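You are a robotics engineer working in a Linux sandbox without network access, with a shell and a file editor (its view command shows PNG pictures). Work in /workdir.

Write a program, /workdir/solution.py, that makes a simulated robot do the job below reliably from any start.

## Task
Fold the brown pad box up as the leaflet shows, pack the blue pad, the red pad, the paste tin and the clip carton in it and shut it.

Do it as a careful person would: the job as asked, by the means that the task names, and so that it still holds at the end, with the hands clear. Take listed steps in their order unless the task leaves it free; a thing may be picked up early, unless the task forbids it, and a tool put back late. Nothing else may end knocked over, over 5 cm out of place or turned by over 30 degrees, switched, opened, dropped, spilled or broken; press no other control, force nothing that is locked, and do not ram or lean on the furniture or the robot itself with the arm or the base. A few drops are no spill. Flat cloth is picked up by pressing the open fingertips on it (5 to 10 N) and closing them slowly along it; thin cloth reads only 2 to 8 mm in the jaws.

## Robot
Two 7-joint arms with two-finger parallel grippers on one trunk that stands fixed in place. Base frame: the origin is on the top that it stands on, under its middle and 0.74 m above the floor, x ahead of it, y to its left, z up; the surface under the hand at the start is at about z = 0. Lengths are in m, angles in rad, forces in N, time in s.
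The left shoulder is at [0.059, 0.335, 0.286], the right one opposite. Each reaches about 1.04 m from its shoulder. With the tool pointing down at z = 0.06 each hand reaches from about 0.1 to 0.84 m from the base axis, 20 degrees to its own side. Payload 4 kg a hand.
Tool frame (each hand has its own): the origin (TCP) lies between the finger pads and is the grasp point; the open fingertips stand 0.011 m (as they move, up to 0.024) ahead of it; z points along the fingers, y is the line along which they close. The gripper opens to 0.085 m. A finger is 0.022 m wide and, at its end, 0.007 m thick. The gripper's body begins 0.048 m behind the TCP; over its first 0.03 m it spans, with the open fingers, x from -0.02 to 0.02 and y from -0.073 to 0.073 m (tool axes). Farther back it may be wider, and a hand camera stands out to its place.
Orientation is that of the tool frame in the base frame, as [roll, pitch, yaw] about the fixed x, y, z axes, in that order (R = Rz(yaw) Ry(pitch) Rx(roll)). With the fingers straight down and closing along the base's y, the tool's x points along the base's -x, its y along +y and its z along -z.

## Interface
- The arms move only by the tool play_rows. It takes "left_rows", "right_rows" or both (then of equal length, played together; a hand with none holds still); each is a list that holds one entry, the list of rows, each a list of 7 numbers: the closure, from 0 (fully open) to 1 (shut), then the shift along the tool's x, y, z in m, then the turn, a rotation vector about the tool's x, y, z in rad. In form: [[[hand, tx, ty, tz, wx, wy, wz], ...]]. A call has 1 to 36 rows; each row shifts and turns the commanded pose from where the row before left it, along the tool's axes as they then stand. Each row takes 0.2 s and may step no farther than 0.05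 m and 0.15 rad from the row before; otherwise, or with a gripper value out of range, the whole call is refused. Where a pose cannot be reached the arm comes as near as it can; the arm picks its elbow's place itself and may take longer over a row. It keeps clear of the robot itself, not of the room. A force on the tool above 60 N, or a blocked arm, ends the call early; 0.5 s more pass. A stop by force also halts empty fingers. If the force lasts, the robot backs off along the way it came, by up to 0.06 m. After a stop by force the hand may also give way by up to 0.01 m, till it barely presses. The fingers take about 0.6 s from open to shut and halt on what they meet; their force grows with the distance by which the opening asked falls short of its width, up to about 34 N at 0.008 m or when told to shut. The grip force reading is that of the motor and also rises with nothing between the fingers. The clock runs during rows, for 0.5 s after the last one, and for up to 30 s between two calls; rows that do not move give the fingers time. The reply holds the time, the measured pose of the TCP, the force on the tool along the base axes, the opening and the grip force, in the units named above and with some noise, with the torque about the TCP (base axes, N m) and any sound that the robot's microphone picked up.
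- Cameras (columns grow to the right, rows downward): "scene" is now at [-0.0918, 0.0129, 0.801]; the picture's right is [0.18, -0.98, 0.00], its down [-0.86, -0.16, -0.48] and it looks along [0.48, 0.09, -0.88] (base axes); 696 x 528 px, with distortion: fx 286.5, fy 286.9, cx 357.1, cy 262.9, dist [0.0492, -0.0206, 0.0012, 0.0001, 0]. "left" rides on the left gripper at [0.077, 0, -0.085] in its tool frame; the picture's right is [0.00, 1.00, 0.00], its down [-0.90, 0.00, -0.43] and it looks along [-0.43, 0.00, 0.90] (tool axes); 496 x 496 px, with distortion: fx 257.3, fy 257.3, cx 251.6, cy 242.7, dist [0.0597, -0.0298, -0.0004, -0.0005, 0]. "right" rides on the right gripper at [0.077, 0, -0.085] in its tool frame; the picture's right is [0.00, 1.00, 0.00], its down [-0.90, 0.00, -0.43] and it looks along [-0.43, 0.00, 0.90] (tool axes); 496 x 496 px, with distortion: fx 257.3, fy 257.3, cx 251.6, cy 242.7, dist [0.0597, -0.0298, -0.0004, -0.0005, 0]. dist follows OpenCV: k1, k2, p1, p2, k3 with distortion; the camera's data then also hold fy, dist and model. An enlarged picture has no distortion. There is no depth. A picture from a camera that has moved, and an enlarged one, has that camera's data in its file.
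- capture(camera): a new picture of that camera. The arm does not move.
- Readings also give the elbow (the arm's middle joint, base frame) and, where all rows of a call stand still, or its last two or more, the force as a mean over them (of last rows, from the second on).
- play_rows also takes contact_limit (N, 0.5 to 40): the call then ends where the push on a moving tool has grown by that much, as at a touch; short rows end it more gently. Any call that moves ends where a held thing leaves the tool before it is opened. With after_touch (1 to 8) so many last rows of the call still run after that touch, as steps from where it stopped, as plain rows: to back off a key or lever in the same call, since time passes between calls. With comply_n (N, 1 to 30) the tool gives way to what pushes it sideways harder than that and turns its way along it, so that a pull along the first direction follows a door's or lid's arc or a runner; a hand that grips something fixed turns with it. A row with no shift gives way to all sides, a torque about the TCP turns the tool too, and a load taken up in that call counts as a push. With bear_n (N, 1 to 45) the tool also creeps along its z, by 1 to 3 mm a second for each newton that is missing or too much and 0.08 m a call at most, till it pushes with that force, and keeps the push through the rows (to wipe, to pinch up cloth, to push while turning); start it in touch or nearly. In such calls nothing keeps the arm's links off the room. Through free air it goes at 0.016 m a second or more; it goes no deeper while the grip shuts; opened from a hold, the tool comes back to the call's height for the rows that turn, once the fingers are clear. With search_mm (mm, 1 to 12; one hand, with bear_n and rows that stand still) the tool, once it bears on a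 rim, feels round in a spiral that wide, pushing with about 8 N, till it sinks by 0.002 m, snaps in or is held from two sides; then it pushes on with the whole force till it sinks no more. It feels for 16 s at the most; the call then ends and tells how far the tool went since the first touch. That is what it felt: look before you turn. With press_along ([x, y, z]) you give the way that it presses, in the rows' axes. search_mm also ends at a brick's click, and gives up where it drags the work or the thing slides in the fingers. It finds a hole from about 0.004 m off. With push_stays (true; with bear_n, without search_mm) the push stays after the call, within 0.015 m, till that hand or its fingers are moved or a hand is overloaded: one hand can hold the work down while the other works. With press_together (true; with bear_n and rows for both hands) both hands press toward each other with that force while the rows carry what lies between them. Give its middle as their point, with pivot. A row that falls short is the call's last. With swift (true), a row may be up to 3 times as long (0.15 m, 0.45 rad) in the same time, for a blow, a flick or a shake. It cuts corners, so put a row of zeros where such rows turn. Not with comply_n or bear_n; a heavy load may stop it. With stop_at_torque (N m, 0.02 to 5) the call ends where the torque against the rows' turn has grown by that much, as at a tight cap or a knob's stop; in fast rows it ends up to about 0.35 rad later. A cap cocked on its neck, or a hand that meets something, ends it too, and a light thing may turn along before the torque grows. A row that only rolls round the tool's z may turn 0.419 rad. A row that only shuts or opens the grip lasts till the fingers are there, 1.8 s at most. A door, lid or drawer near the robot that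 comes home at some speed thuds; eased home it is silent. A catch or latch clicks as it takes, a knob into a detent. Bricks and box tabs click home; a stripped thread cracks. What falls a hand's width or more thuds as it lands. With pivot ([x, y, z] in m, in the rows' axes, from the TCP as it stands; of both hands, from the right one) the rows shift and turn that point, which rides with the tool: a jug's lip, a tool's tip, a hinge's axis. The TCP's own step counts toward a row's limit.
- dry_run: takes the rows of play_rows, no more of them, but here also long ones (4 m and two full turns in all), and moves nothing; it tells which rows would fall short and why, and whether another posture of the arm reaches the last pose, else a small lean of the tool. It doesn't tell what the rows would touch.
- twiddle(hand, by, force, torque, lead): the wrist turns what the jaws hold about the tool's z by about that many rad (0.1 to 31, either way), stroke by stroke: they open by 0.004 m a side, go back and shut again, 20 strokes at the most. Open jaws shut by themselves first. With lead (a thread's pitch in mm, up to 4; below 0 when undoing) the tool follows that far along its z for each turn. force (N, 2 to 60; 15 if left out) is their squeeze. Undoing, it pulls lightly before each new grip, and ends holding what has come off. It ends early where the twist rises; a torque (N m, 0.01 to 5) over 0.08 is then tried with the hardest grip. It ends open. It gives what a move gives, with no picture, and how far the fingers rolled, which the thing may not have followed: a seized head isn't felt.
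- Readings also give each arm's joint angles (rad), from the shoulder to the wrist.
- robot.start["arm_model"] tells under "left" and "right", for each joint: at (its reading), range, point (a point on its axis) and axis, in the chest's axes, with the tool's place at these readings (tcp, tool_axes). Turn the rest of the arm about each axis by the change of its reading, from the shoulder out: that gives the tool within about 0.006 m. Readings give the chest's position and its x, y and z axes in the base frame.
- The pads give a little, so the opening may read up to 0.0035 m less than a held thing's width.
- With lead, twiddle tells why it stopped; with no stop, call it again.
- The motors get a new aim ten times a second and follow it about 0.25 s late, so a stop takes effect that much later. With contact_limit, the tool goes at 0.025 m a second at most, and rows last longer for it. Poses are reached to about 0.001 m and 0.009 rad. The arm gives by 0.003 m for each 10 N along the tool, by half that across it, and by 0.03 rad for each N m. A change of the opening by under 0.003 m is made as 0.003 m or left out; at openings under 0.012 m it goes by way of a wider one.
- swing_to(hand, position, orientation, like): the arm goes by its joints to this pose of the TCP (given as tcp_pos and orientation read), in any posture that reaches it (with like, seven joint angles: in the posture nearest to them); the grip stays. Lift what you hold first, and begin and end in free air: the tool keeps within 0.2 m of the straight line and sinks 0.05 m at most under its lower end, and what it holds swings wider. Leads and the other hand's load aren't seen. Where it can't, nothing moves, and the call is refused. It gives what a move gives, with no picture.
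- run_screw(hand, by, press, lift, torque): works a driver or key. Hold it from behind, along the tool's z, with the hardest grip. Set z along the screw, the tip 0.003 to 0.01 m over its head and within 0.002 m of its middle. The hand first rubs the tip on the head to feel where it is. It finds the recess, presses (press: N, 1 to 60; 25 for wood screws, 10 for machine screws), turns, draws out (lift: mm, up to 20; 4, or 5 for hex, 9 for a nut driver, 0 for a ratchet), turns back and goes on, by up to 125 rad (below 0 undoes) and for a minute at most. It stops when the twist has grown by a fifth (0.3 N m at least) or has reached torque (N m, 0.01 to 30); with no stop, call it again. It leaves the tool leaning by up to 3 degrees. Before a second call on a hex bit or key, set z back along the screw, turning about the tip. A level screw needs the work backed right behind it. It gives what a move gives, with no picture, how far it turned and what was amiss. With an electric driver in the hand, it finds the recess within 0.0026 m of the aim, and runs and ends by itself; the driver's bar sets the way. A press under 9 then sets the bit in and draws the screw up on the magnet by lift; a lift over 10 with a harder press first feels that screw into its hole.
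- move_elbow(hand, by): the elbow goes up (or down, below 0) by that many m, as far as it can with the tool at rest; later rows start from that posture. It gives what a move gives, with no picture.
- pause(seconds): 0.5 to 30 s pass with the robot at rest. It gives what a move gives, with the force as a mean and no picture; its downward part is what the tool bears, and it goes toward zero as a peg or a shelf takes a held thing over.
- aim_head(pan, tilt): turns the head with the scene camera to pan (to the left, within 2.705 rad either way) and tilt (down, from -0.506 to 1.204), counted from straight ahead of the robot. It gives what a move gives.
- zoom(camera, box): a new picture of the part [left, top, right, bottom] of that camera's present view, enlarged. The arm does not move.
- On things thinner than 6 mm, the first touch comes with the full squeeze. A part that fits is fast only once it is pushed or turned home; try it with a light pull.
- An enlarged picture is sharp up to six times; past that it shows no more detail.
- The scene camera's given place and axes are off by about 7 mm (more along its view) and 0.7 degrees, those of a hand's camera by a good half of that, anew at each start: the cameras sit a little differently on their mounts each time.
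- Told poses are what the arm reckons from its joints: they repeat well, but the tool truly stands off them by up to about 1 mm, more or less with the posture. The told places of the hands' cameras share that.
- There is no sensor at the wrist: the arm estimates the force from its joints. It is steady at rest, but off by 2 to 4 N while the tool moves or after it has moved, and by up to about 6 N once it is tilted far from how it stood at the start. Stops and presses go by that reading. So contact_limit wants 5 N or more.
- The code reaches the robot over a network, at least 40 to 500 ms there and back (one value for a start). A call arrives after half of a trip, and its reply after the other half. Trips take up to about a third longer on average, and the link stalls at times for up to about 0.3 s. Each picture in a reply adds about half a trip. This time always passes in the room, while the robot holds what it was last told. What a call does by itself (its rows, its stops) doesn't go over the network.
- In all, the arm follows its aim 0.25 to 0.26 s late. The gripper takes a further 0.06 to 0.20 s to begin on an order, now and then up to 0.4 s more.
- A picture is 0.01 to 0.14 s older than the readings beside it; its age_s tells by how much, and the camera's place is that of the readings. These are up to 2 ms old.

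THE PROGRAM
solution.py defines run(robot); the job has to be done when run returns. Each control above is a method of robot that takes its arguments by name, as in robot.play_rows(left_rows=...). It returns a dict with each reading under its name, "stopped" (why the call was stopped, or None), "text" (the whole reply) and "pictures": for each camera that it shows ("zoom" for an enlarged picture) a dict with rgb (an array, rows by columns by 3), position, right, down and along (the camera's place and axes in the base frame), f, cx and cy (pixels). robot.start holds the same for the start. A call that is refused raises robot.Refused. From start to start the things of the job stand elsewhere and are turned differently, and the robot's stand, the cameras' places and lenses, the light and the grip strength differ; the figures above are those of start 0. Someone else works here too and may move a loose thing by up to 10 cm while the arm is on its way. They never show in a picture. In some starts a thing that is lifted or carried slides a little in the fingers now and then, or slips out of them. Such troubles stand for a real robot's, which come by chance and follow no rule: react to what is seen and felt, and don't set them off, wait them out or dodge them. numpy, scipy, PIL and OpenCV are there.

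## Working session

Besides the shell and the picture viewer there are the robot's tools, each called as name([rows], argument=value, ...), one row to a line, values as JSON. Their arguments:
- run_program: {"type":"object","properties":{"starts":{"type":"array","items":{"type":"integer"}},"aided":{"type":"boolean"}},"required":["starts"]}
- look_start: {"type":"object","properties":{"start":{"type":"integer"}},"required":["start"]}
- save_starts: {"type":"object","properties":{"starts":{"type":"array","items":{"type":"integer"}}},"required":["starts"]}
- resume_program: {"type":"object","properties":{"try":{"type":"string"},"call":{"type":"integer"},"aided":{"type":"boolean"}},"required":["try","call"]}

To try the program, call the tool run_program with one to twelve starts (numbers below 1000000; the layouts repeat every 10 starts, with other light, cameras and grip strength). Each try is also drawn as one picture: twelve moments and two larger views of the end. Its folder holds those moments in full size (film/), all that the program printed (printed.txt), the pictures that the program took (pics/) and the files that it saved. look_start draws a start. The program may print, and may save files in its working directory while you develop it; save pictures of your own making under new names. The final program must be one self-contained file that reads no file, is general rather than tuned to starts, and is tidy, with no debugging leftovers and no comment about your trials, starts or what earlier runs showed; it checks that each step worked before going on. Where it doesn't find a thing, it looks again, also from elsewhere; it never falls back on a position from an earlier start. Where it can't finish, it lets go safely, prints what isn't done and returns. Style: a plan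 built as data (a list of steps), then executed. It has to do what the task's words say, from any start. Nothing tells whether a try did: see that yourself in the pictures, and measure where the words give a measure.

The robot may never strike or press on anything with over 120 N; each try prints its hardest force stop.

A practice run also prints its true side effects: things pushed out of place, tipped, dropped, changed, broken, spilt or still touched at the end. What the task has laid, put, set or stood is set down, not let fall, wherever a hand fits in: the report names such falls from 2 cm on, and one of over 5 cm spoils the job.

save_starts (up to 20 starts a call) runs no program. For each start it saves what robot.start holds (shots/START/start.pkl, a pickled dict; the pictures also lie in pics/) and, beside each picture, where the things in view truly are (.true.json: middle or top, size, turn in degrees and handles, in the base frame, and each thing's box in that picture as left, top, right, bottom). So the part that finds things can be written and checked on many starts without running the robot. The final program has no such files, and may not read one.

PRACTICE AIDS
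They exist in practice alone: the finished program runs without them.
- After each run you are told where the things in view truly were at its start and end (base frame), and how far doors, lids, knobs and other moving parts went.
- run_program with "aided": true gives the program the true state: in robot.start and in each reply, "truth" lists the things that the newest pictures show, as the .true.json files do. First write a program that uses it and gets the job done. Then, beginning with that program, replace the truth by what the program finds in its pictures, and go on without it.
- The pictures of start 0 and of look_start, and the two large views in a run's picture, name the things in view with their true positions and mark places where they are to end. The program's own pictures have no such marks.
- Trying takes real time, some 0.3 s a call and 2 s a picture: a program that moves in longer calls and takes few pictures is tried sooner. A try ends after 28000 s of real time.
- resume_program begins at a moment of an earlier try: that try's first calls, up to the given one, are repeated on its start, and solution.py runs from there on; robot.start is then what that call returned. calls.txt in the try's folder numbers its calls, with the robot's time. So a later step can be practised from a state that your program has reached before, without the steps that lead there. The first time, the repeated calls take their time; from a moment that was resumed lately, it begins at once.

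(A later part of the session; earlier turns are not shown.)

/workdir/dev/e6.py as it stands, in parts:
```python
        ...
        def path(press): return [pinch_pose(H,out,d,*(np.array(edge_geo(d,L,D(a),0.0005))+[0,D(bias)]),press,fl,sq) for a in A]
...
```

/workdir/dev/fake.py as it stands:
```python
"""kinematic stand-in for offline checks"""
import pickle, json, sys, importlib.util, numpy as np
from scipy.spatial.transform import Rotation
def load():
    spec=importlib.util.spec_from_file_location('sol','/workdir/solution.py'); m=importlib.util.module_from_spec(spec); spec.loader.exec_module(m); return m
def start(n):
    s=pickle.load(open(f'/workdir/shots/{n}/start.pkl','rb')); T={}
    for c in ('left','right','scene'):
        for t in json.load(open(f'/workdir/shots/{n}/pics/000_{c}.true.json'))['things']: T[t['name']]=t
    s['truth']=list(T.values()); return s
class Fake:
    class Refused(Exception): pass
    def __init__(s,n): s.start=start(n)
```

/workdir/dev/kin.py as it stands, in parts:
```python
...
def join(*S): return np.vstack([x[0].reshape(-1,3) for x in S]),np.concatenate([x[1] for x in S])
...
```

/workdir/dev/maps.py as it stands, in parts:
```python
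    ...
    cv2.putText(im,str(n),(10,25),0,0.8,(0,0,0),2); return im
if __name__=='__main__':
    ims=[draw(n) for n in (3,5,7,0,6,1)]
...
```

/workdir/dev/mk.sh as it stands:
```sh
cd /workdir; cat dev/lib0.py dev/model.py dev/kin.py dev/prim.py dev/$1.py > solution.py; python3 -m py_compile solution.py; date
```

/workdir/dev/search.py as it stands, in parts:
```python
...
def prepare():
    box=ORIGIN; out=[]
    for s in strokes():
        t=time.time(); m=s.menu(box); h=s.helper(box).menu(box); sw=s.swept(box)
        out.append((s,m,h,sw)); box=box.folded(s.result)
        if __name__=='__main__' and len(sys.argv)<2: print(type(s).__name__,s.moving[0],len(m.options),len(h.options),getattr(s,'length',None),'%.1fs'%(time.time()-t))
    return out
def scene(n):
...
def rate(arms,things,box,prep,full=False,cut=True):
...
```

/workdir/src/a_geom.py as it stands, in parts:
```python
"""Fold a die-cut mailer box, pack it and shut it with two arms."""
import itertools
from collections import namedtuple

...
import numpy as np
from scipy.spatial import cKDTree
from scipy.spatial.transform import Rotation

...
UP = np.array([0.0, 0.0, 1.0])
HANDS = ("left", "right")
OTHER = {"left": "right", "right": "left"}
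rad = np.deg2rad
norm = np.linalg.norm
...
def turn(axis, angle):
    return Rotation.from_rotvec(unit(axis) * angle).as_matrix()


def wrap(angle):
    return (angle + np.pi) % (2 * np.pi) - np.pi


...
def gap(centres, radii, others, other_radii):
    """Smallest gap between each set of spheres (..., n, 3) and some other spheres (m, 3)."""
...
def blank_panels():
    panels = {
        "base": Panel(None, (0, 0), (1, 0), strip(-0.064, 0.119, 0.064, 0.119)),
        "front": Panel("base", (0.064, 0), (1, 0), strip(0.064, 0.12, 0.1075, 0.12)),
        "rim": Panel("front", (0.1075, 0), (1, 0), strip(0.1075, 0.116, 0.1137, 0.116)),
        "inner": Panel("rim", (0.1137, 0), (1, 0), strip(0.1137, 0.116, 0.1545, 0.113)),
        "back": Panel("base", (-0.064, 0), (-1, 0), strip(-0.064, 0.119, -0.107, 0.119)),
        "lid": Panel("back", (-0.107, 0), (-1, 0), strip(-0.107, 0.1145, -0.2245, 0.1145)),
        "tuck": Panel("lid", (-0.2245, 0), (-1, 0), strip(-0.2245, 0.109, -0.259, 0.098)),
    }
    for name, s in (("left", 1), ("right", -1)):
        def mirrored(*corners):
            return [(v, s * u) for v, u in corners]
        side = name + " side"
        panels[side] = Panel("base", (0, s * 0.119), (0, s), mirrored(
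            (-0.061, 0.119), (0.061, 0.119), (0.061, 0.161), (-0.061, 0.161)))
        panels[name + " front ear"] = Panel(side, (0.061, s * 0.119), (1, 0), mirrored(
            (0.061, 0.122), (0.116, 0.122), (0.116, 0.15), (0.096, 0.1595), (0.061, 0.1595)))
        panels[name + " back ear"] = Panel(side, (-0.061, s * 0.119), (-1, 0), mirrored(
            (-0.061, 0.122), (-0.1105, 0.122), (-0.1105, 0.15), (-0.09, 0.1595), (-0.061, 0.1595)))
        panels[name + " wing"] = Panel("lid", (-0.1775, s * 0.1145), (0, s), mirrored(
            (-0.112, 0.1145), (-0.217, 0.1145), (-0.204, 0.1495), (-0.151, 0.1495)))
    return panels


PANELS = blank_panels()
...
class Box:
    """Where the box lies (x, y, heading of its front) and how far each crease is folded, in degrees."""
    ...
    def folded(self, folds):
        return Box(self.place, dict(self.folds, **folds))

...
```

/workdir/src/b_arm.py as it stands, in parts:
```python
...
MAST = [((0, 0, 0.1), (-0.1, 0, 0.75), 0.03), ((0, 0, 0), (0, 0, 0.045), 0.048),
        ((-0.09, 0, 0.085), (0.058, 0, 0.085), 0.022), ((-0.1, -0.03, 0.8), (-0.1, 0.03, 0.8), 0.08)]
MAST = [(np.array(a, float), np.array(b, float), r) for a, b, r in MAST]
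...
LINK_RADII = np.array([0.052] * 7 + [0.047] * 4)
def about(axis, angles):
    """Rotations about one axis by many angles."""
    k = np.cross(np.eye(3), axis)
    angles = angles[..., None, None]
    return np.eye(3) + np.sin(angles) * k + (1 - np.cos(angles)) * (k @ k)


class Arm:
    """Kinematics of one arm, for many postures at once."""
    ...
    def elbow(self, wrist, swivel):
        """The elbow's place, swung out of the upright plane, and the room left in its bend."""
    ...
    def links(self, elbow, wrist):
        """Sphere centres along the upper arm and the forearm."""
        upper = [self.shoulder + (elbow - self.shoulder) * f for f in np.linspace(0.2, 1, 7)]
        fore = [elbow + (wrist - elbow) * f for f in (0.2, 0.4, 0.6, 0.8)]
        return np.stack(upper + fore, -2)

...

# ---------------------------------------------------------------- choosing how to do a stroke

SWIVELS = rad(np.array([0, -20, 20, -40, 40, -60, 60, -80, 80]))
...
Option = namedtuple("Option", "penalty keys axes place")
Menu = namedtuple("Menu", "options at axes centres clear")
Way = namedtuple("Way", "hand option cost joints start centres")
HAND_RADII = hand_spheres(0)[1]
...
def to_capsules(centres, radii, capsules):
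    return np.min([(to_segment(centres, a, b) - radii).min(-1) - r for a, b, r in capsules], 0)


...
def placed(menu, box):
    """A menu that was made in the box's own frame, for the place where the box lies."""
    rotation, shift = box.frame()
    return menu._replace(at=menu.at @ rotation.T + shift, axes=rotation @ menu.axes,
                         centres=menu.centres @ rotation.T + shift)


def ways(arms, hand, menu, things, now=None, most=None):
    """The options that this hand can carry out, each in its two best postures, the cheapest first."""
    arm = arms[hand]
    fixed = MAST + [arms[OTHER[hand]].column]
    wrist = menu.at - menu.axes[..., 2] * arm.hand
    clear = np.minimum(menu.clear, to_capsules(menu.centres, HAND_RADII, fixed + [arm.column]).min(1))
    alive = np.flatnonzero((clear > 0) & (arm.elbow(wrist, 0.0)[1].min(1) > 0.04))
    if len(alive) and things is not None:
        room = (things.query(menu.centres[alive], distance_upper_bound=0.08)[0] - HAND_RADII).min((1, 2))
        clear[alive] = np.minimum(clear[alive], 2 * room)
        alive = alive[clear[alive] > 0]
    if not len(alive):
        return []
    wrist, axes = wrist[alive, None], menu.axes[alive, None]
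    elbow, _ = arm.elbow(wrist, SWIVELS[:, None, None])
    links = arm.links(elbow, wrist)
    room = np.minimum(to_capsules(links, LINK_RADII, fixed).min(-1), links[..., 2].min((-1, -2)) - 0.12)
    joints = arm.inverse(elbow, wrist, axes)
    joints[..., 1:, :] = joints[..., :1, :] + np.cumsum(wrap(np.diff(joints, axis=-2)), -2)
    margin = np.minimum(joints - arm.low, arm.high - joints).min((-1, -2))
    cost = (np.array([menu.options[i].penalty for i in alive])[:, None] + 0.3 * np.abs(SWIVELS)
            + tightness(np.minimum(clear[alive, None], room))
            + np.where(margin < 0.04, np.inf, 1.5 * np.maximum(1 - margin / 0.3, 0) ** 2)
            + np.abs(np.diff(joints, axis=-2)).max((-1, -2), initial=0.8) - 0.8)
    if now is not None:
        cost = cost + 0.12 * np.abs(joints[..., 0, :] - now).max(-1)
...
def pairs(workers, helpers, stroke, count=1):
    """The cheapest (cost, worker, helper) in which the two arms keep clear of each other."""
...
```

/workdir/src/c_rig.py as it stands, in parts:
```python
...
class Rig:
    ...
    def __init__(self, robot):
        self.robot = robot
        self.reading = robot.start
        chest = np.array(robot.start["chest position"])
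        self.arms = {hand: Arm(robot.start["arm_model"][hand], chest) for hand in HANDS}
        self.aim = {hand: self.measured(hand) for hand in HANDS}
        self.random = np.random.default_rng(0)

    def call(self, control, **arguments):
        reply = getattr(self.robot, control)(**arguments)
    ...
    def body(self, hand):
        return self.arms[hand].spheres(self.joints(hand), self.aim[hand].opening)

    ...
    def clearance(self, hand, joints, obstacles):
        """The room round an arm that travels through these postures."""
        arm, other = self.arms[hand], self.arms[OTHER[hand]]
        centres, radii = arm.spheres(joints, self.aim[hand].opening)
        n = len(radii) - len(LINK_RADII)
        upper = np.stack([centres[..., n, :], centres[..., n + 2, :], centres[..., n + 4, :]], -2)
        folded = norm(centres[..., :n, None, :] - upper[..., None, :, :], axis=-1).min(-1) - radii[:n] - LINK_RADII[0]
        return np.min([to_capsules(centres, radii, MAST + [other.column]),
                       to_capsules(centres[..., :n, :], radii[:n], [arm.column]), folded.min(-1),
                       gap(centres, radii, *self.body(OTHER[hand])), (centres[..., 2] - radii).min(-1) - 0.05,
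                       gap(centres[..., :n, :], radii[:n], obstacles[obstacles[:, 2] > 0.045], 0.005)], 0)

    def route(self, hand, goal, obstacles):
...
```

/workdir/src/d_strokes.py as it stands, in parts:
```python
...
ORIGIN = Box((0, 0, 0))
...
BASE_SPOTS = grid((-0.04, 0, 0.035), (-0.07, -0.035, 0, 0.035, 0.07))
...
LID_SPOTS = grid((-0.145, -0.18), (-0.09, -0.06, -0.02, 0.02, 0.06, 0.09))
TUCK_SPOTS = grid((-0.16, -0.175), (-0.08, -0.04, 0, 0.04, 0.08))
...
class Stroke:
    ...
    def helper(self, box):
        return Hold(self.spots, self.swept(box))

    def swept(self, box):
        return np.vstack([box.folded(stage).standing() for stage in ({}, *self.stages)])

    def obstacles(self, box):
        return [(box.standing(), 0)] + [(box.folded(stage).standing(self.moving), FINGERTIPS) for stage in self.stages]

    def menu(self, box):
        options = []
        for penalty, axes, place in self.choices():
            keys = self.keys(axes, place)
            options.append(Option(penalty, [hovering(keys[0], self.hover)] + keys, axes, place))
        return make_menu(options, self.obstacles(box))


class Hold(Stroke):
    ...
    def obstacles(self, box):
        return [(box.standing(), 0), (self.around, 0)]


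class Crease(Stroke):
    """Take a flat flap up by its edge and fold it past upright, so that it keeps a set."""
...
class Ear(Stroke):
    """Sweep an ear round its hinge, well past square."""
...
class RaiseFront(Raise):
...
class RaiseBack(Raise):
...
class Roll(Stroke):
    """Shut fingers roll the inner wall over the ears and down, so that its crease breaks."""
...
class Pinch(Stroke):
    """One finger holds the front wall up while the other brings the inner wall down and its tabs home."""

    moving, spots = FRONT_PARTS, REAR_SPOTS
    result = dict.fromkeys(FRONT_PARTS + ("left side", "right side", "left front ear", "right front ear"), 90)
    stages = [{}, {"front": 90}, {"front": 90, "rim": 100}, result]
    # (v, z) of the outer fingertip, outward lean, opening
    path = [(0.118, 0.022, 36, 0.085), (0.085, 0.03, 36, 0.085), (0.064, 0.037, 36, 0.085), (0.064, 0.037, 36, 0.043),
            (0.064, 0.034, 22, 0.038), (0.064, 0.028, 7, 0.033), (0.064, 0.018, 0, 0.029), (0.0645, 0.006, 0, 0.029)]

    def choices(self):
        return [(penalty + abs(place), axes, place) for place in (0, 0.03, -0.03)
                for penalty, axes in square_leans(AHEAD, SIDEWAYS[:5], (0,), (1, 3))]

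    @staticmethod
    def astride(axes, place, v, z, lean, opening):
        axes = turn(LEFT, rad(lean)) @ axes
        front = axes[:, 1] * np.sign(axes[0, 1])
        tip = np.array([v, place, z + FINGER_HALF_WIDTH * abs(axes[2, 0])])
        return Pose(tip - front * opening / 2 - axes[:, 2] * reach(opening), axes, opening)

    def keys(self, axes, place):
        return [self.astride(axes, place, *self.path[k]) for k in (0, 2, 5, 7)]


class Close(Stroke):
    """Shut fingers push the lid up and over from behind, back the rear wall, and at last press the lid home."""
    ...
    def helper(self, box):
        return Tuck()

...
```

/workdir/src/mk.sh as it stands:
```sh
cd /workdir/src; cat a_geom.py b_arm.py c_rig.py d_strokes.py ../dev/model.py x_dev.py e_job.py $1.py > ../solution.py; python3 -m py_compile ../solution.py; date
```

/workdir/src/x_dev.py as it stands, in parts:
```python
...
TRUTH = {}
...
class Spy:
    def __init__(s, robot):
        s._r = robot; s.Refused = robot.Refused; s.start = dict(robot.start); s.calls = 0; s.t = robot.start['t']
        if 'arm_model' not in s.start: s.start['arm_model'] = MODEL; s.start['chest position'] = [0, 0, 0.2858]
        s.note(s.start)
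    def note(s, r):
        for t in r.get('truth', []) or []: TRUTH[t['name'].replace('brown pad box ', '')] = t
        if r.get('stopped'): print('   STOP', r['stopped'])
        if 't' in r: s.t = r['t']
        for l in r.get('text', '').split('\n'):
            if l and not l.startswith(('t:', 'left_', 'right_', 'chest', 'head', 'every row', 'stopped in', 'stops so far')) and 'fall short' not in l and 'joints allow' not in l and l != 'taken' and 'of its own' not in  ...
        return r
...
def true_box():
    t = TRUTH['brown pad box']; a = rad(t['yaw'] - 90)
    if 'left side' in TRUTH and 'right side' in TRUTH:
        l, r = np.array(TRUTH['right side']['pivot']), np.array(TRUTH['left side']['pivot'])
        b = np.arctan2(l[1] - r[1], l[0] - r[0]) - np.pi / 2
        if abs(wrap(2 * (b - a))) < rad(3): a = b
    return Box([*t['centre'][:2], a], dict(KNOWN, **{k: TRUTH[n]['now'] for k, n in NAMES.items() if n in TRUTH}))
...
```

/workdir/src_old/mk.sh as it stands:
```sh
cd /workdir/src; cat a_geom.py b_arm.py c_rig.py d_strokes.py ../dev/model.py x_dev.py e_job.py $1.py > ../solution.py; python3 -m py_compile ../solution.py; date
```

```bash
cd /workdir; export OMP_NUM_THREADS=1 OPENBLAS_NUM_THREADS=1; (timeout 570 python3 dev/search.py 3 > /tmp/s3.txt 2>&1 &) ; timeout 570 python3 dev/search.py 4 > /tmp/s4.txt 2>&1; sleep 2; cat /tmp/s3.txt /tmp/s4.txt
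```

```text
626 34 80.82757520675659
3.5 -0.29 -0.22 120 [0.1 0.  0.1 0.2 0.  0.3 0.  0.1 0.  0.  0.1 0.5 0.  1.7 0.4]
3.5 -0.29 -0.34 140 [0.1 0.1 0.1 0.1 0.1 0.3 0.1 0.1 0.1 0.1 0.  0.7 0.1 1.1 0.2]
3.5 -0.29 -0.38 140 [0.  0.2 0.1 0.  0.1 0.4 0.1 0.1 0.1 0.1 0.  0.8 0.  1.1 0.2]
4.1 -0.25 -0.26 100 [0.1 0.2 0.1 0.2 0.3 0.4 0.  0.1 0.1 0.  0.1 0.9 0.  1.3 0.2]
4.1 -0.25 -0.22 120 [0.1 0.1 0.1 0.2 0.  0.2 0.  0.1 0.  0.  0.1 1.1 0.1 1.5 0.4]
4.4 -0.21 -0.30 -60 [0.2 0.1 0.4 0.3 0.1 0.1 0.2 0.2 0.3 0.5 0.  0.1 0.  1.5 0.2]
4.4 -0.25 -0.42 -100 [0.5 0.1 0.2 0.7 0.1 0.2 0.  0.1 0.  0.  0.4 0.1 0.  1.9 0.3]
4.5 -0.25 -0.34 120 [0.1 0.3 0.2 0.1 0.2 0.7 0.1 0.1 0.1 0.1 0.  1.2 0.  1.  0.2]
4.5 -0.17 -0.50 -60 [1.1 0.  0.7 0.7 0.  0.  0.  0.  0.  0.  0.3 0.1 0.1 1.1 0.2]
4.6 -0.21 -0.30 100 [0.1 0.4 0.1 0.1 0.2 1.  0.  0.1 0.2 0.2 0.  0.9 0.  1.  0.2]
4.7 -0.25 -0.22 -140 [0.3 0.  0.2 0.3 0.  0.  0.1 0.1 0.1 0.2 0.5 0.1 0.1 1.9 0.7]
4.8 -0.21 -0.26 100 [0.1 0.2 0.1 0.1 0.3 0.5 0.  0.1 0.1 0.  0.  1.5 0.  1.4 0.3]
5.0 -0.21 -0.42 -80 [0.9 0.  0.7 0.5 0.  0.1 0.  0.1 0.  0.  0.2 0.1 0.  1.9 0.4]
5.4 -0.29 -0.22 -140 [0.2 0.  0.2 0.3 0.1 0.  0.2 0.1 0.1 0.2 0.2 0.9 0.2 2.4 0.2]
5.4 -0.25 -0.26 120 [0.1 0.1 0.1 0.1 0.1 0.2 0.  0.1 0.  0.  0.  2.7 0.1 1.5 0.2]
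5.5 -0.25 -0.46 -120 [0.1 0.1 0.  0.6 0.1 0.1 0.  0.1 0.  0.  1.5 0.1 0.1 2.1 0.5]
5.7 -0.33 -0.26 -140 [0.1 0.  0.1 0.3 0.1 0.  0.1 0.1 0.2 0.2 0.2 1.3 0.  2.9 0.1]
5.8 -0.21 -0.38 -80 [0.9 0.1 0.8 0.3 0.1 0.2 0.  0.1 0.2 0.1 0.2 0.1 0.  2.4 0.3]
6.0 -0.13 -0.50 -40 [1.  0.  2.  0.7 0.  0.  0.1 0.  0.1 0.1 0.2 0.  0.1 1.2 0.2]
6.1 -0.25 -0.38 140 [0.  0.2 0.1 0.  0.2 0.5 0.1 0.1 0.1 0.1 0.  3.4 0.  1.  0.2]
6.2 -0.17 -0.46 -40 [0.5 0.  2.7 0.4 0.  0.  0.1 0.1 0.1 0.1 0.2 0.1 0.1 1.5 0.2]
6.3 -0.21 -0.34 120 [0.1 0.2 0.2 0.1 0.3 1.9 0.1 0.2 0.2 0.2 0.  1.7 0.  1.  0.2]
6.3 -0.21 -0.26 -120 [0.6 0.  0.6 0.4 0.1 0.  0.1 0.1 0.2 0.3 0.1 0.  0.4 3.1 0.3]
6.7 -0.25 -0.34 140 [0.1 0.1 0.1 0.1 0.1 0.4 0.1 0.1 0.1 0.1 0.1 3.8 0.1 1.1 0.3]
6.7 -0.17 -0.46 -80 [0.8 0.  0.5 2.7 0.  0.1 0.  0.  0.1 0.1 0.4 0.1 0.1 1.4 0.4]
641 153 167.27551674842834
0.3 0.35 -0.10 -40 [0.  0.  0.  0.  0.  0.  0.  0.  0.  0.  0.  0.  0.  0.3 0. ]
0.5 0.35 -0.06 0 [0.  0.  0.  0.  0.  0.  0.  0.  0.  0.  0.  0.1 0.  0.3 0. ]
0.5 0.31 -0.10 -40 [0.  0.  0.  0.  0.  0.  0.  0.  0.  0.  0.  0.1 0.  0.3 0. ]
0.5 0.35 -0.22 -80 [0.  0.  0.  0.  0.  0.  0.  0.  0.  0.  0.  0.  0.  0.4 0. ]
0.5 0.31 -0.14 -40 [0.  0.  0.  0.  0.  0.  0.  0.  0.  0.  0.  0.  0.  0.5 0. ]
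0.5 0.31 -0.02 100 [0.  0.  0.  0.  0.  0.  0.  0.  0.  0.  0.  0.  0.  0.5 0. ]
0.5 0.35 -0.14 -40 [0.  0.  0.  0.  0.  0.  0.  0.  0.  0.  0.  0.  0.  0.5 0. ]
0.5 0.27 -0.06 120 [0.  0.  0.1 0.  0.  0.  0.  0.  0.  0.  0.  0.  0.  0.4 0. ]
0.5 0.35 -0.06 -20 [0.  0.  0.  0.  0.  0.  0.  0.  0.  0.  0.  0.  0.  0.4 0. ]
0.5 0.39 -0.10 0 [0.  0.  0.  0.  0.  0.  0.  0.  0.  0.  0.  0.  0.  0.5 0. ]
0.5 0.39 -0.06 0 [0.  0.  0.  0.  0.  0.  0.  0.  0.  0.  0.  0.  0.  0.5 0. ]
0.5 0.35 -0.14 -80 [0.  0.  0.  0.  0.  0.  0.  0.  0.  0.1 0.  0.  0.  0.4 0. ]
0.6 0.35 -0.18 -80 [0.  0.  0.  0.  0.  0.  0.  0.  0.  0.1 0.  0.  0.  0.4 0. ]
0.6 0.23 -0.06 140 [0.  0.  0.  0.  0.  0.  0.1 0.  0.  0.  0.  0.  0.  0.4 0. ]
0.6 0.35 -0.18 -40 [0.  0.  0.  0.  0.1 0.  0.  0.  0.  0.  0.  0.  0.  0.5 0. ]
0.6 0.31 -0.06 100 [0.  0.  0.  0.  0.  0.  0.  0.  0.  0.  0.1 0.  0.  0.5 0. ]
0.6 0.31 -0.14 -60 [0.  0.  0.  0.  0.  0.  0.  0.  0.  0.  0.  0.1 0.  0.4 0. ]
0.6 0.35 -0.10 -20 [0.  0.  0.  0.  0.  0.  0.  0.  0.  0.  0.  0.  0.1 0.5 0. ]
0.6 0.35 -0.14 20 [0.  0.  0.  0.  0.  0.  0.  0.  0.  0.  0.1 0.2 0.  0.2 0.1]
0.6 0.31 -0.06 -20 [0.  0.  0.  0.  0.  0.  0.  0.  0.  0.  0.  0.  0.  0.4 0.2]
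0.6 0.23 -0.02 140 [0.  0.  0.3 0.  0.  0.  0.  0.  0.  0.  0.  0.  0.  0.4 0. ]
0.7 0.23 -0.14 -160 [0.  0.  0.1 0.  0.1 0.  0.  0.  0.  0.1 0.  0.  0.  0.3 0. ]
0.7 0.27 -0.02 120 [0.  0.  0.2 0.  0.  0.  0.  0.  0.  0.  0.  0.  0.  0.5 0. ]
0.7 0.27 -0.10 120 [0.  0.  0.  0.  0.  0.  0.  0.  0.  0.  0.  0.  0.  0.6 0.1]
0.7 0.35 -0.02 20 [0.  0.  0.  0.  0.  0.  0.  0.  0.  0.  0.  0.  0.  0.7 0. ]
```

```bash
cd /workdir; cat > dev/search2.py <<'E'
import sys; sys.path.insert(0,'/workdir/dev')
from search import *
prep=prepare(); arms,th,on,box=scene(3); things=cKDTree(th)
res=pickle.load(open('/tmp/res3.pkl','rb'))
for c,x,y,a,r in res[int(sys.argv[1])::2]:
    r=rate(arms,things,Box((x,y,rad(a))),prep,True,False); print('%5.1f %.2f %.2f %4d'%(r.sum(),x,y,a),r.round(1),flush=True)
E
export OMP_NUM_THREADS=1 OPENBLAS_NUM_THREADS=1; (timeout 570 python3 dev/search2.py 0 > /tmp/s3.txt 2>&1 &) ; timeout 570 python3 dev/search2.py 1 > /tmp/s4.txt 2>&1; sleep 15; cat /tmp/s3.txt /tmp/s4.txt | sort -g
```

```text
  9.9 -0.29 -0.22  120 [0.2 0.2 0.4 0.4 0.4 0.6 0.1 1.3 0.5 0.5 0.5 0.7 0.5 2.6 0.9]
 10.0 -0.29 -0.34  140 [0.3 0.3 0.4 0.3 0.3 0.4 0.4 1.4 0.5 0.5 0.4 0.9 1.  2.1 0.8]
 10.8 -0.25 -0.22  120 [0.2 0.4 0.3 0.3 0.5 0.5 0.2 1.4 0.5 0.5 0.4 1.3 0.6 2.5 1. ]
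 11.3 -0.29 -0.38  140 [0.4 0.3 0.5 0.4 0.4 0.6 0.4 1.5 0.6 0.6 0.6 0.9 1.  2.3 0.8]
 11.5 -0.25 -0.26  100 [0.3 0.4 0.4 0.4 0.5 0.9 0.2 1.5 0.6 0.6 0.7 1.1 0.7 2.4 0.9]
 12.0 -0.25 -0.34  120 [0.3 0.4 0.6 0.4 0.4 1.  0.2 1.6 0.5 0.5 0.8 1.4 0.8 2.  0.8]
 12.1 -0.25 -0.22 -140 [0.5 0.1 0.4 0.8 0.1 0.4 0.3 1.3 0.5 0.6 0.8 0.4 1.3 2.9 1.8]
 12.5 -0.25 -0.26  120 [0.3 0.3 0.4 0.4 0.4 0.7 0.2 1.4 0.5 0.5 0.4 2.9 0.8 2.4 0.8]
 13.4 -0.33 -0.26 -140 [0.2 0.1 0.2 0.6 0.3 0.2 0.3 1.2 0.5 0.5 1.1 1.7 0.7 4.6 1. ]
 13.5 -0.29 -0.22 -140 [0.3 0.  0.3 0.8 0.3 0.3 0.3 1.3 0.5 0.5 0.7 1.1 1.4 4.5 1.2]
 13.7 -0.21 -0.26  100 [0.3 0.4 0.4 0.4 0.6 1.5 0.4 1.6 0.6 0.7 0.6 2.2 0.7 2.4 0.9]
 13.7 -0.21 -0.30  100 [0.3 0.6 0.5 0.4 0.5 1.5 0.4 1.7 0.6 0.7 0.8 1.9 0.9 2.1 0.9]
 14.2 -0.25 -0.34  140 [0.3 0.3 0.5 0.4 0.4 0.6 0.4 1.4 0.6 0.6 0.6 4.  1.  2.1 1. ]
 14.3 -0.25 -0.38  140 [0.4 0.3 0.5 0.4 0.4 0.7 0.4 1.5 0.6 0.6 0.6 3.7 1.2 2.2 0.8]
 15.6 -0.21 -0.34  120 [0.4 0.3 0.5 0.4 0.5 2.5 0.4 1.5 0.6 0.5 0.8 3.1 1.1 2.  0.8]
 22.2 -0.13 -0.14   40 [0.4 1.8 1.6 0.3 0.8 1.2 3.5 2.1 1.1 2.3 0.3 0.4 0.5 3.6 2.2]
 25.9 -0.13 -0.22  -20 [1.4 0.5 0.7 0.7 1.6 0.6 3.  1.8 1.4 3.1 0.1 0.2 0.7 6.2 4.1]
 26.7 -0.17 -0.14   40 [ 1.2  1.2  0.4  0.4  0.7  0.8 10.4  2.1  1.2  2.1  0.1  0.3  0.5  3.3  2. ]
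  inf -0.13 -0.46  -60 [5.4 0.5 1.7 inf 0.6 0.8 0.6 1.6 0.8 0.8 0.3 0.3 0.8 inf 1.6]
  inf -0.13 -0.50  -40 [1.  0.8 3.2 0.9 0.9 0.9 1.  1.4 1.1 1.1 0.4 0.4 0.8 inf 2.2]
  inf -0.17 -0.38  -80 [5.5 0.5 1.7 1.9 0.5 0.6 0.5 1.5 0.7 0.7 0.3 0.3 0.9 inf 1.2]
  inf -0.17 -0.42  -60 [1.1 0.5 4.1 0.7 0.6 0.7 0.6 1.4 0.7 0.7 0.5 0.4 0.8 inf 1.4]
  inf -0.17 -0.42  -80 [2.2 0.5 1.3 3.6 0.6 0.7 0.6 1.5 0.8 0.8 0.4 0.4 0.8 inf 1.5]
  inf -0.17 -0.46  -40 [0.5 0.5 3.7 0.6 0.8 0.8 0.8 1.5 0.9 0.9 0.3 0.4 0.7 inf 1.7]
  inf -0.17 -0.46  -80 [2.  0.6 1.2 3.  0.8 0.9 0.7 1.6 0.9 0.8 0.5 0.5 0.8 inf 5.8]
  inf -0.17 -0.50  -60 [1.2 0.7 1.6 0.9 1.  1.  1.  1.6 1.  1.  0.4 0.4 0.5 inf 3. ]
  inf -0.21 -0.26 -120 [1.  0.4 0.8 0.9 0.5 0.4 0.3 1.6 0.7 0.7 0.5 0.3 1.4 inf 1.2]
  inf -0.21 -0.30  -60 [0.3 0.3 0.9 0.5 0.4 0.5 0.5 1.5 0.7 0.9 0.1 0.2 0.4 inf 1. ]
  inf -0.21 -0.34  -60 [0.3 0.3 2.3 0.5 0.4 0.5 0.4 1.5 0.7 0.7 0.2 0.2 0.5 inf 1.1]
  inf -0.21 -0.38  -80 [1.1 0.5 1.3 0.5 0.5 0.7 0.4 1.5 0.7 0.6 0.4 0.2 0.4 inf 1.2]
  inf -0.21 -0.42  -80 [1.1 0.6 1.2 0.7 0.6 0.7 0.5 1.5 0.7 0.6 0.4 0.3 0.4 inf 2.1]
  inf -0.25 -0.26 -160 [0.3 0.2 0.3 1.3 0.2 0.3 0.3 1.5 0.6 0.6 1.8 0.8 0.7 inf 1.3]
  inf -0.25 -0.42 -100 [1.1 0.6 0.7 0.9 0.6 0.6 0.4 1.7 0.6 0.6 0.6 0.4 0.4 inf inf]
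  inf -0.25 -0.46 -120 [0.8 0.7 0.8 1.4 0.9 0.6 0.7 1.7 0.8 0.8 1.7 0.6 0.7 inf inf]
```

```bash
cd /workdir/src; python3 - <<'E'
s=open('b_arm.py').read()
s=s.replace('''# ---------------------------------------------------------------- choosing how to do a stroke
''','''# ---------------------------------------------------------------- the bench

CELL = 0.0125
CELLS = np.arange(-64, 64) * CELL
GROUND = np.stack(np.meshgrid(CELLS, CELLS, [0.0], indexing="ij"), -1)[:, :, 0]


class Bench:
    """Where the bench is clear, and how far a point in space is from whatever stands on or round it."""

    def __init__(self, wood, board):
        clear = wood & ~board
        self.margins = (ndimage.distance_transform_edt(clear) - ndimage.distance_transform_edt(~clear)) * CELL
        beside_board = ndimage.distance_transform_edt(~board) * CELL < 0.12
        heights = np.minimum(3 * CELL * ndimage.distance_transform_edt(~(wood | beside_board)), 0.25)
        heights[board] = 0.03
        # Behind the robot the arms stay over the bench, for a wall may stand where it ends.
        sides = ConvexHull(GROUND[wood][:, :2]).equations
        rear = sides[sides[:, 0] < -0.3]
        heights[(GROUND[..., :2] @ rear[:, :2].T + rear[:, 2]).max(-1, initial=0) > 0] = 1.0
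        self.field = ndimage.distance_transform_edt(heights[..., None] <= np.arange(30) * CELL) * CELL - CELL / 2

    @staticmethod
    def cells(points):
        index = np.rint((points - [CELLS[0], CELLS[0], 0]) / CELL).astype(int)
        return tuple(np.moveaxis(np.clip(index, 0, [len(CELLS) - 1, len(CELLS) - 1, 29]), -1, 0))

    def margin(self, points):
        """How far each point lies inside the clear part."""
        return self.margins[self.cells(points)[:2]]

    def room(self, centres, radii):
        return (self.field[self.cells(centres)] - radii).min(-1)


# ---------------------------------------------------------------- choosing how to do a stroke
''')
s=s.replace("def ways(arms, hand, menu, things, now=None, most=None):","def ways(arms, hand, menu, bench, now=None, most=None):")
s=s.replace('''    alive = np.flatnonzero((clear > 0) & (arm.elbow(wrist, 0.0)[1].min(1) > 0.04))
    if len(alive) and things is not None:
        room = (things.query(menu.centres[alive], distance_upper_bound=0.08)[0] - HAND_RADII).min((1, 2))
        clear[alive] = np.minimum(clear[alive], 2 * room)
        alive = alive[clear[alive] > 0]
''','''    clear = np.minimum(clear, bench.room(menu.centres[..., menu.first:, :], HAND_RADII[menu.first:]).min(1))
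    alive = np.flatnonzero((clear > 0) & (arm.elbow(wrist, 0.0)[1].min(1) > 0.04))
''')
s=s.replace('''    room = np.minimum(to_capsules(links, LINK_RADII, fixed).min(-1), links[..., 2].min((-1, -2)) - 0.12)
''','''    room = np.min([to_capsules(links, LINK_RADII, fixed), bench.room(links, LINK_RADII), links[..., 2].min(-1) - 0.12], (0, -1))
''')
s=s.replace('Menu = namedtuple("Menu", "options at axes centres clear")','Menu = namedtuple("Menu", "options at axes centres clear first", defaults=[0])')
open('b_arm.py','w').write(s)
s=open('a_geom.py').read()
s=s.replace("from scipy.spatial import cKDTree\n","from scipy import ndimage\nfrom scipy.spatial import ConvexHull\n").replace("import itertools\n","import heapq\nimport itertools\n")
open('a_geom.py','w').write(s)

s=open('c_rig.py').read()
s=s.replace('''        self.random = np.random.default_rng(0)
''','''        self.random = np.random.default_rng(0)
        self.bench = None
''')
s=s.replace('''gap(centres, radii, *self.body(OTHER[hand])), (centres[..., 2] - radii).min(-1) - 0.05,
                       gap(centres[..., :n, :], radii[:n], obstacles[obstacles[:, 2] > 0.045], 0.005)], 0)''','''gap(centres, radii, *self.body(OTHER[hand])), (centres[..., 2] - radii).min(-1) - 0.05,
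                       gap(centres[..., :n, :], radii[:n], obstacles[obstacles[:, 2] > 0.045], 0.005),
                       self.bench.room(centres, radii)], 0)''')
open('c_rig.py','w').write(s)

s=open('x_dev.py').read()
s+='''
def true_bench():
    B = abs(TRUTH['red pad']['centre'][1]) < 0.13
    R = turn(UP, rad(-45) if B else 0); p0, q0 = (0.343, 0.343) if B else (0.485, 0.39)
    l = GROUND @ R; p, q = l[..., 0] - p0, l[..., 1] - q0
    wood = (p < 0) & (q < 0) & (p > -0.78) & ((q > -0.83) | (p > -0.38)) & (q > -0.95) & ~((p < -0.55) & (q < -0.23 - (p + 0.55) * -0.45 * -1) & (q > -0.59 + (p + 0.55) * 0.45))
    t = TRUTH.get('pad kit board')
    if t is None:
        c = np.mean([TRUTH[k]['centre'] for k in ('blue pad', 'red pad', 'paste tin', 'clip carton')], 0); t = dict(centre=c, yaw=92)
    l = np.abs((GROUND - t['centre']) @ turn(UP, rad(t['yaw'])))
    return Bench(wood, (l[..., 0] < 0.075) & (l[..., 1] < 0.165))
'''
open('x_dev.py','w').write(s)
E
cd ..; cat > dev/search.py <<'E'
import sys,time,pickle; sys.path.insert(0,'/workdir/dev')
import fake, numpy as np
src=''.join(open('/workdir/src/'+f).read() for f in ('a_geom.py','b_arm.py','c_rig.py','d_strokes.py','../dev/model.py','x_dev.py'))
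exec(src)
def strokes():
    S=[Crease(s+' side',(0,0.04,-0.04),145,88,BASE_SPOTS,(s+' front ear',s+' back ear'),25) for s in HANDS]
    S+=[Ear(s+' '+e+' ear',o) for s in HANDS for e,o in (('front',150),('back',165))]
    S+=[Crease('rim',(0,0.03,-0.03),140,64,BASE_SPOTS,('inner','front'),0,20),RaiseFront(),Roll(),Pinch()]
    S+=[Crease(s+' wing',(0,0.012,-0.012),160,97,LID_SPOTS,(),10) for s in HANDS]
    S+=[Crease('tuck',(0,0.04,-0.04,0.075,-0.075),105,41,TUCK_SPOTS,(),0,21),RaiseBack(),Close()]
    return S
def prepare():
    box=ORIGIN; out=[]
    for s in strokes():
        m=s.menu(box); h=s.helper(box).menu(box); sw=s.swept(box)
        out.append((s,m,h,sw)); box=box.folded(s.result)
    return out
def scene(n):
    st=fake.start(n); TRUTH.clear()
    for t in st['truth']: TRUTH[t['name'].replace('brown pad box ','')]=t
    arms={h:Arm(st['arm_model'][h],np.array(st['chest position'])) for h in HANDS}
    return arms,true_bench(),true_box()
def cost(arms,bench,box,item):
    s,m,h,sw=item
    pm=placed(m,box); W={k:ways(arms,k,pm,bench,None,30) for k in HANDS}
    if not any(W.values()): return np.inf
    ph=placed(h,box); f=[]
    for k in HANDS:
        if W[k]: f+=pairs(W[k],ways(arms,OTHER[k],ph,bench,None,300),s)
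    return min([x[0] for x in f],default=np.inf)
if __name__=='__main__':
    prep=prepare()
    for n in map(int,sys.argv[1:]):
        arms,bench,box=scene(n); t=time.time()
        fixed=MAST+[a.column for a in arms.values()]
        places=np.array(list(itertools.product(np.arange(-0.5,0.5,0.03),np.arange(-0.6,0.6,0.03),rad(np.arange(-180,180,15)))))
        def spread(P,places): return P@np.swapaxes(about(UP,places[:,2]),1,2)+places[:,None]*[1,1,0]
        flat=np.vstack([ORIGIN.spread(k,p.outline) for k,p in PANELS.items()])
        m=bench.margin(spread(flat,places)).min(1); places,m=places[m>0.02],m[m>0.02]
        sw=np.unique(np.round(np.vstack([p[3] for p in prep])/0.03),axis=0)*0.03
        room=to_capsules(spread(sw,places),0,fixed); k=room>0.03; places,m,room=places[k],m[k],room[k]
        drag=norm(places[:,:2]-box.place[:2],axis=1)*3+np.abs(wrap(places[:,2]-box.place[2]))*0.4
        far=np.max([norm(places[:,:2]-a.shoulder[:2],axis=1) for a in arms.values()],0)
        guess=drag+6*np.maximum(1-room/0.14,0)**2+3*np.maximum(1-m/0.08,0)**2+10*np.maximum(far-0.65,0)
        print(n,len(places),len(sw),'%.1fs'%(time.time()-t))
        order=[13,14,12,10,11,9,6,0,1,2,3,4,5,7,8]; base={13:2.2,7:1.2}
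        heap=[(g,0,i,[]) for i,g in enumerate(guess)]; heapq.heapify(heap); ev=0; found=0
        while heap and found<3:
            c,d,i,cs=heapq.heappop(heap)
            if -d==len(order): print('   %.1f'%c,places[i]*[1,1,57.3],'room %.2f m %.2f'%(room[i],m[i]),np.round(cs,1),ev,'%.0fs'%(time.time()-t),flush=True); found+=1; continue
            j=order[-d]; x=cost(arms,bench,Box(places[i]),prep[j]); ev+=1
            heapq.heappush(heap,(c+max(x-base.get(j,0.3)-1.0,0),d-1,i,cs+[x]))
E
export OMP_NUM_THREADS=1 OPENBLAS_NUM_THREADS=1; (timeout 570 python3 dev/search.py 3 7 > /tmp/s3.txt 2>&1 &) ; timeout 570 python3 dev/search.py 0 4 6 > /tmp/s4.txt 2>&1; sleep 2; cat /tmp/s3.txt /tmp/s4.txt
```

```text
3 20 398 0.2s
   inf [  -0.29    -0.24  -165.012] room 0.05 m 0.03 [inf inf 0.6 1.  0.6 inf inf 0.1 0.3 0.4 0.9 0.2 0.3 1.4 2.4] 34 3s
   inf [  -0.26    -0.21  -165.012] room 0.03 m 0.04 [inf inf 0.6 1.7 0.9 2.2 1.6 0.3 0.6 0.3 1.  0.3 0.4 1.4 0.6] 48 7s
   inf [  -0.26    -0.21  -150.011] room 0.03 m 0.04 [inf inf 0.6 1.5 0.5 inf inf 0.4 0.1 0.3 1.  0.1 0.6 1.4 1. ] 62 10s
7 20 398 0.4s
   inf [  -0.29    -0.24  -165.012] room 0.05 m 0.03 [inf inf 0.6 1.  0.6 inf inf 0.1 0.3 0.4 0.9 0.2 0.3 1.4 2.4] 34 3s
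   inf [  -0.26    -0.21  -165.012] room 0.03 m 0.04 [inf inf 0.6 1.7 0.9 2.6 1.6 0.3 0.6 0.3 1.  0.3 0.4 1.4 0.6] 48 7s
   inf [  -0.26    -0.21  -150.011] room 0.03 m 0.04 [inf inf 0.6 1.8 0.5 inf inf 0.4 0.1 0.3 0.9 0.1 0.6 1.4 1. ] 62 10s
0 27 398 0.3s
   3.5 [ 0.28  -0.03  90.007] room 0.06 m 0.05 [1.9 0.9 0.3 0.1 0.4 0.6 0.3 0.2 1.8 0.4 0.1 0.2 0.2 1.1 0.4] 22 5s
   3.9 [ 0.25  -0.03  90.007] room 0.04 m 0.06 [2.3 1.2 0.4 0.3 0.2 0.8 0.3 0.5 0.1 0.6 0.2 0.1 0.2 1.1 0.4] 38 9s
   4.4 [ 0.28  -0.06  90.007] room 0.05 m 0.05 [2.  0.9 0.6 0.6 0.5 0.7 0.  0.  1.7 0.4 0.2 0.4 0.2 1.1 0.3] 61 14s
4 25 398 0.4s
   3.2 [ 0.28  -0.03  90.007] room 0.06 m 0.05 [1.9 0.9 0.3 0.1 0.4 0.6 0.6 0.2 1.7 0.3 0.1 0.2 0.2 1.1 0.4] 15 4s
   3.9 [ 0.25  -0.03  90.007] room 0.04 m 0.05 [2.3 1.2 0.4 0.3 0.2 0.8 0.7 0.5 0.1 0.6 0.2 0.1 0.2 1.1 0.4] 45 10s
   4.3 [ 0.28  -0.06  90.007] room 0.05 m 0.05 [2.  0.9 0.6 0.6 0.4 0.7 0.  0.  1.7 0.4 0.2 0.3 0.2 1.1 0.3] 51 12s
6 16 398 0.3s
   4.0 [ 0.28  -0.06  90.007] room 0.05 m 0.05 [2.  0.9 0.6 0.6 0.5 0.7 0.  0.  1.7 0.4 0.2 0.3 0.2 1.1 0.3] 24 5s
   4.3 [ 0.28  -0.03  90.007] room 0.06 m 0.04 [1.9 0.9 0.3 0.1 0.4 0.7 2.1 0.2 1.7 0.4 0.1 0.2 0.2 1.1 0.4] 37 8s
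   5.0 [ 0.28  -0.09  90.007] room 0.03 m 0.05 [1.9 0.9 0.6 1.5 0.4 0.8 0.  0.  1.7 0.2 0.3 0.4 0.2 1.1 0.3] 65 13s
```

```bash
cd /workdir/src; cat > m5.py <<'E'
def run(robot):
    for pan in (-2.6, -1.8, -0.9, 0.0, 0.9, 2.0):
        r = robot.aim_head(pan=pan, tilt=1.2)
        print(pan, r.get('head pan, tilt'), list(r.get('pictures', {})), r['t'])
        if 'scene' not in r.get('pictures', {}): r = robot.capture(camera='scene')
        p = r['pictures']['scene']; print({k: np.round(v, 4) for k, v in p.items() if k not in ('rgb', 'model')})
E
echo > e_job.py; sh mk.sh m5
```

```text
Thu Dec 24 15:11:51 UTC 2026
```

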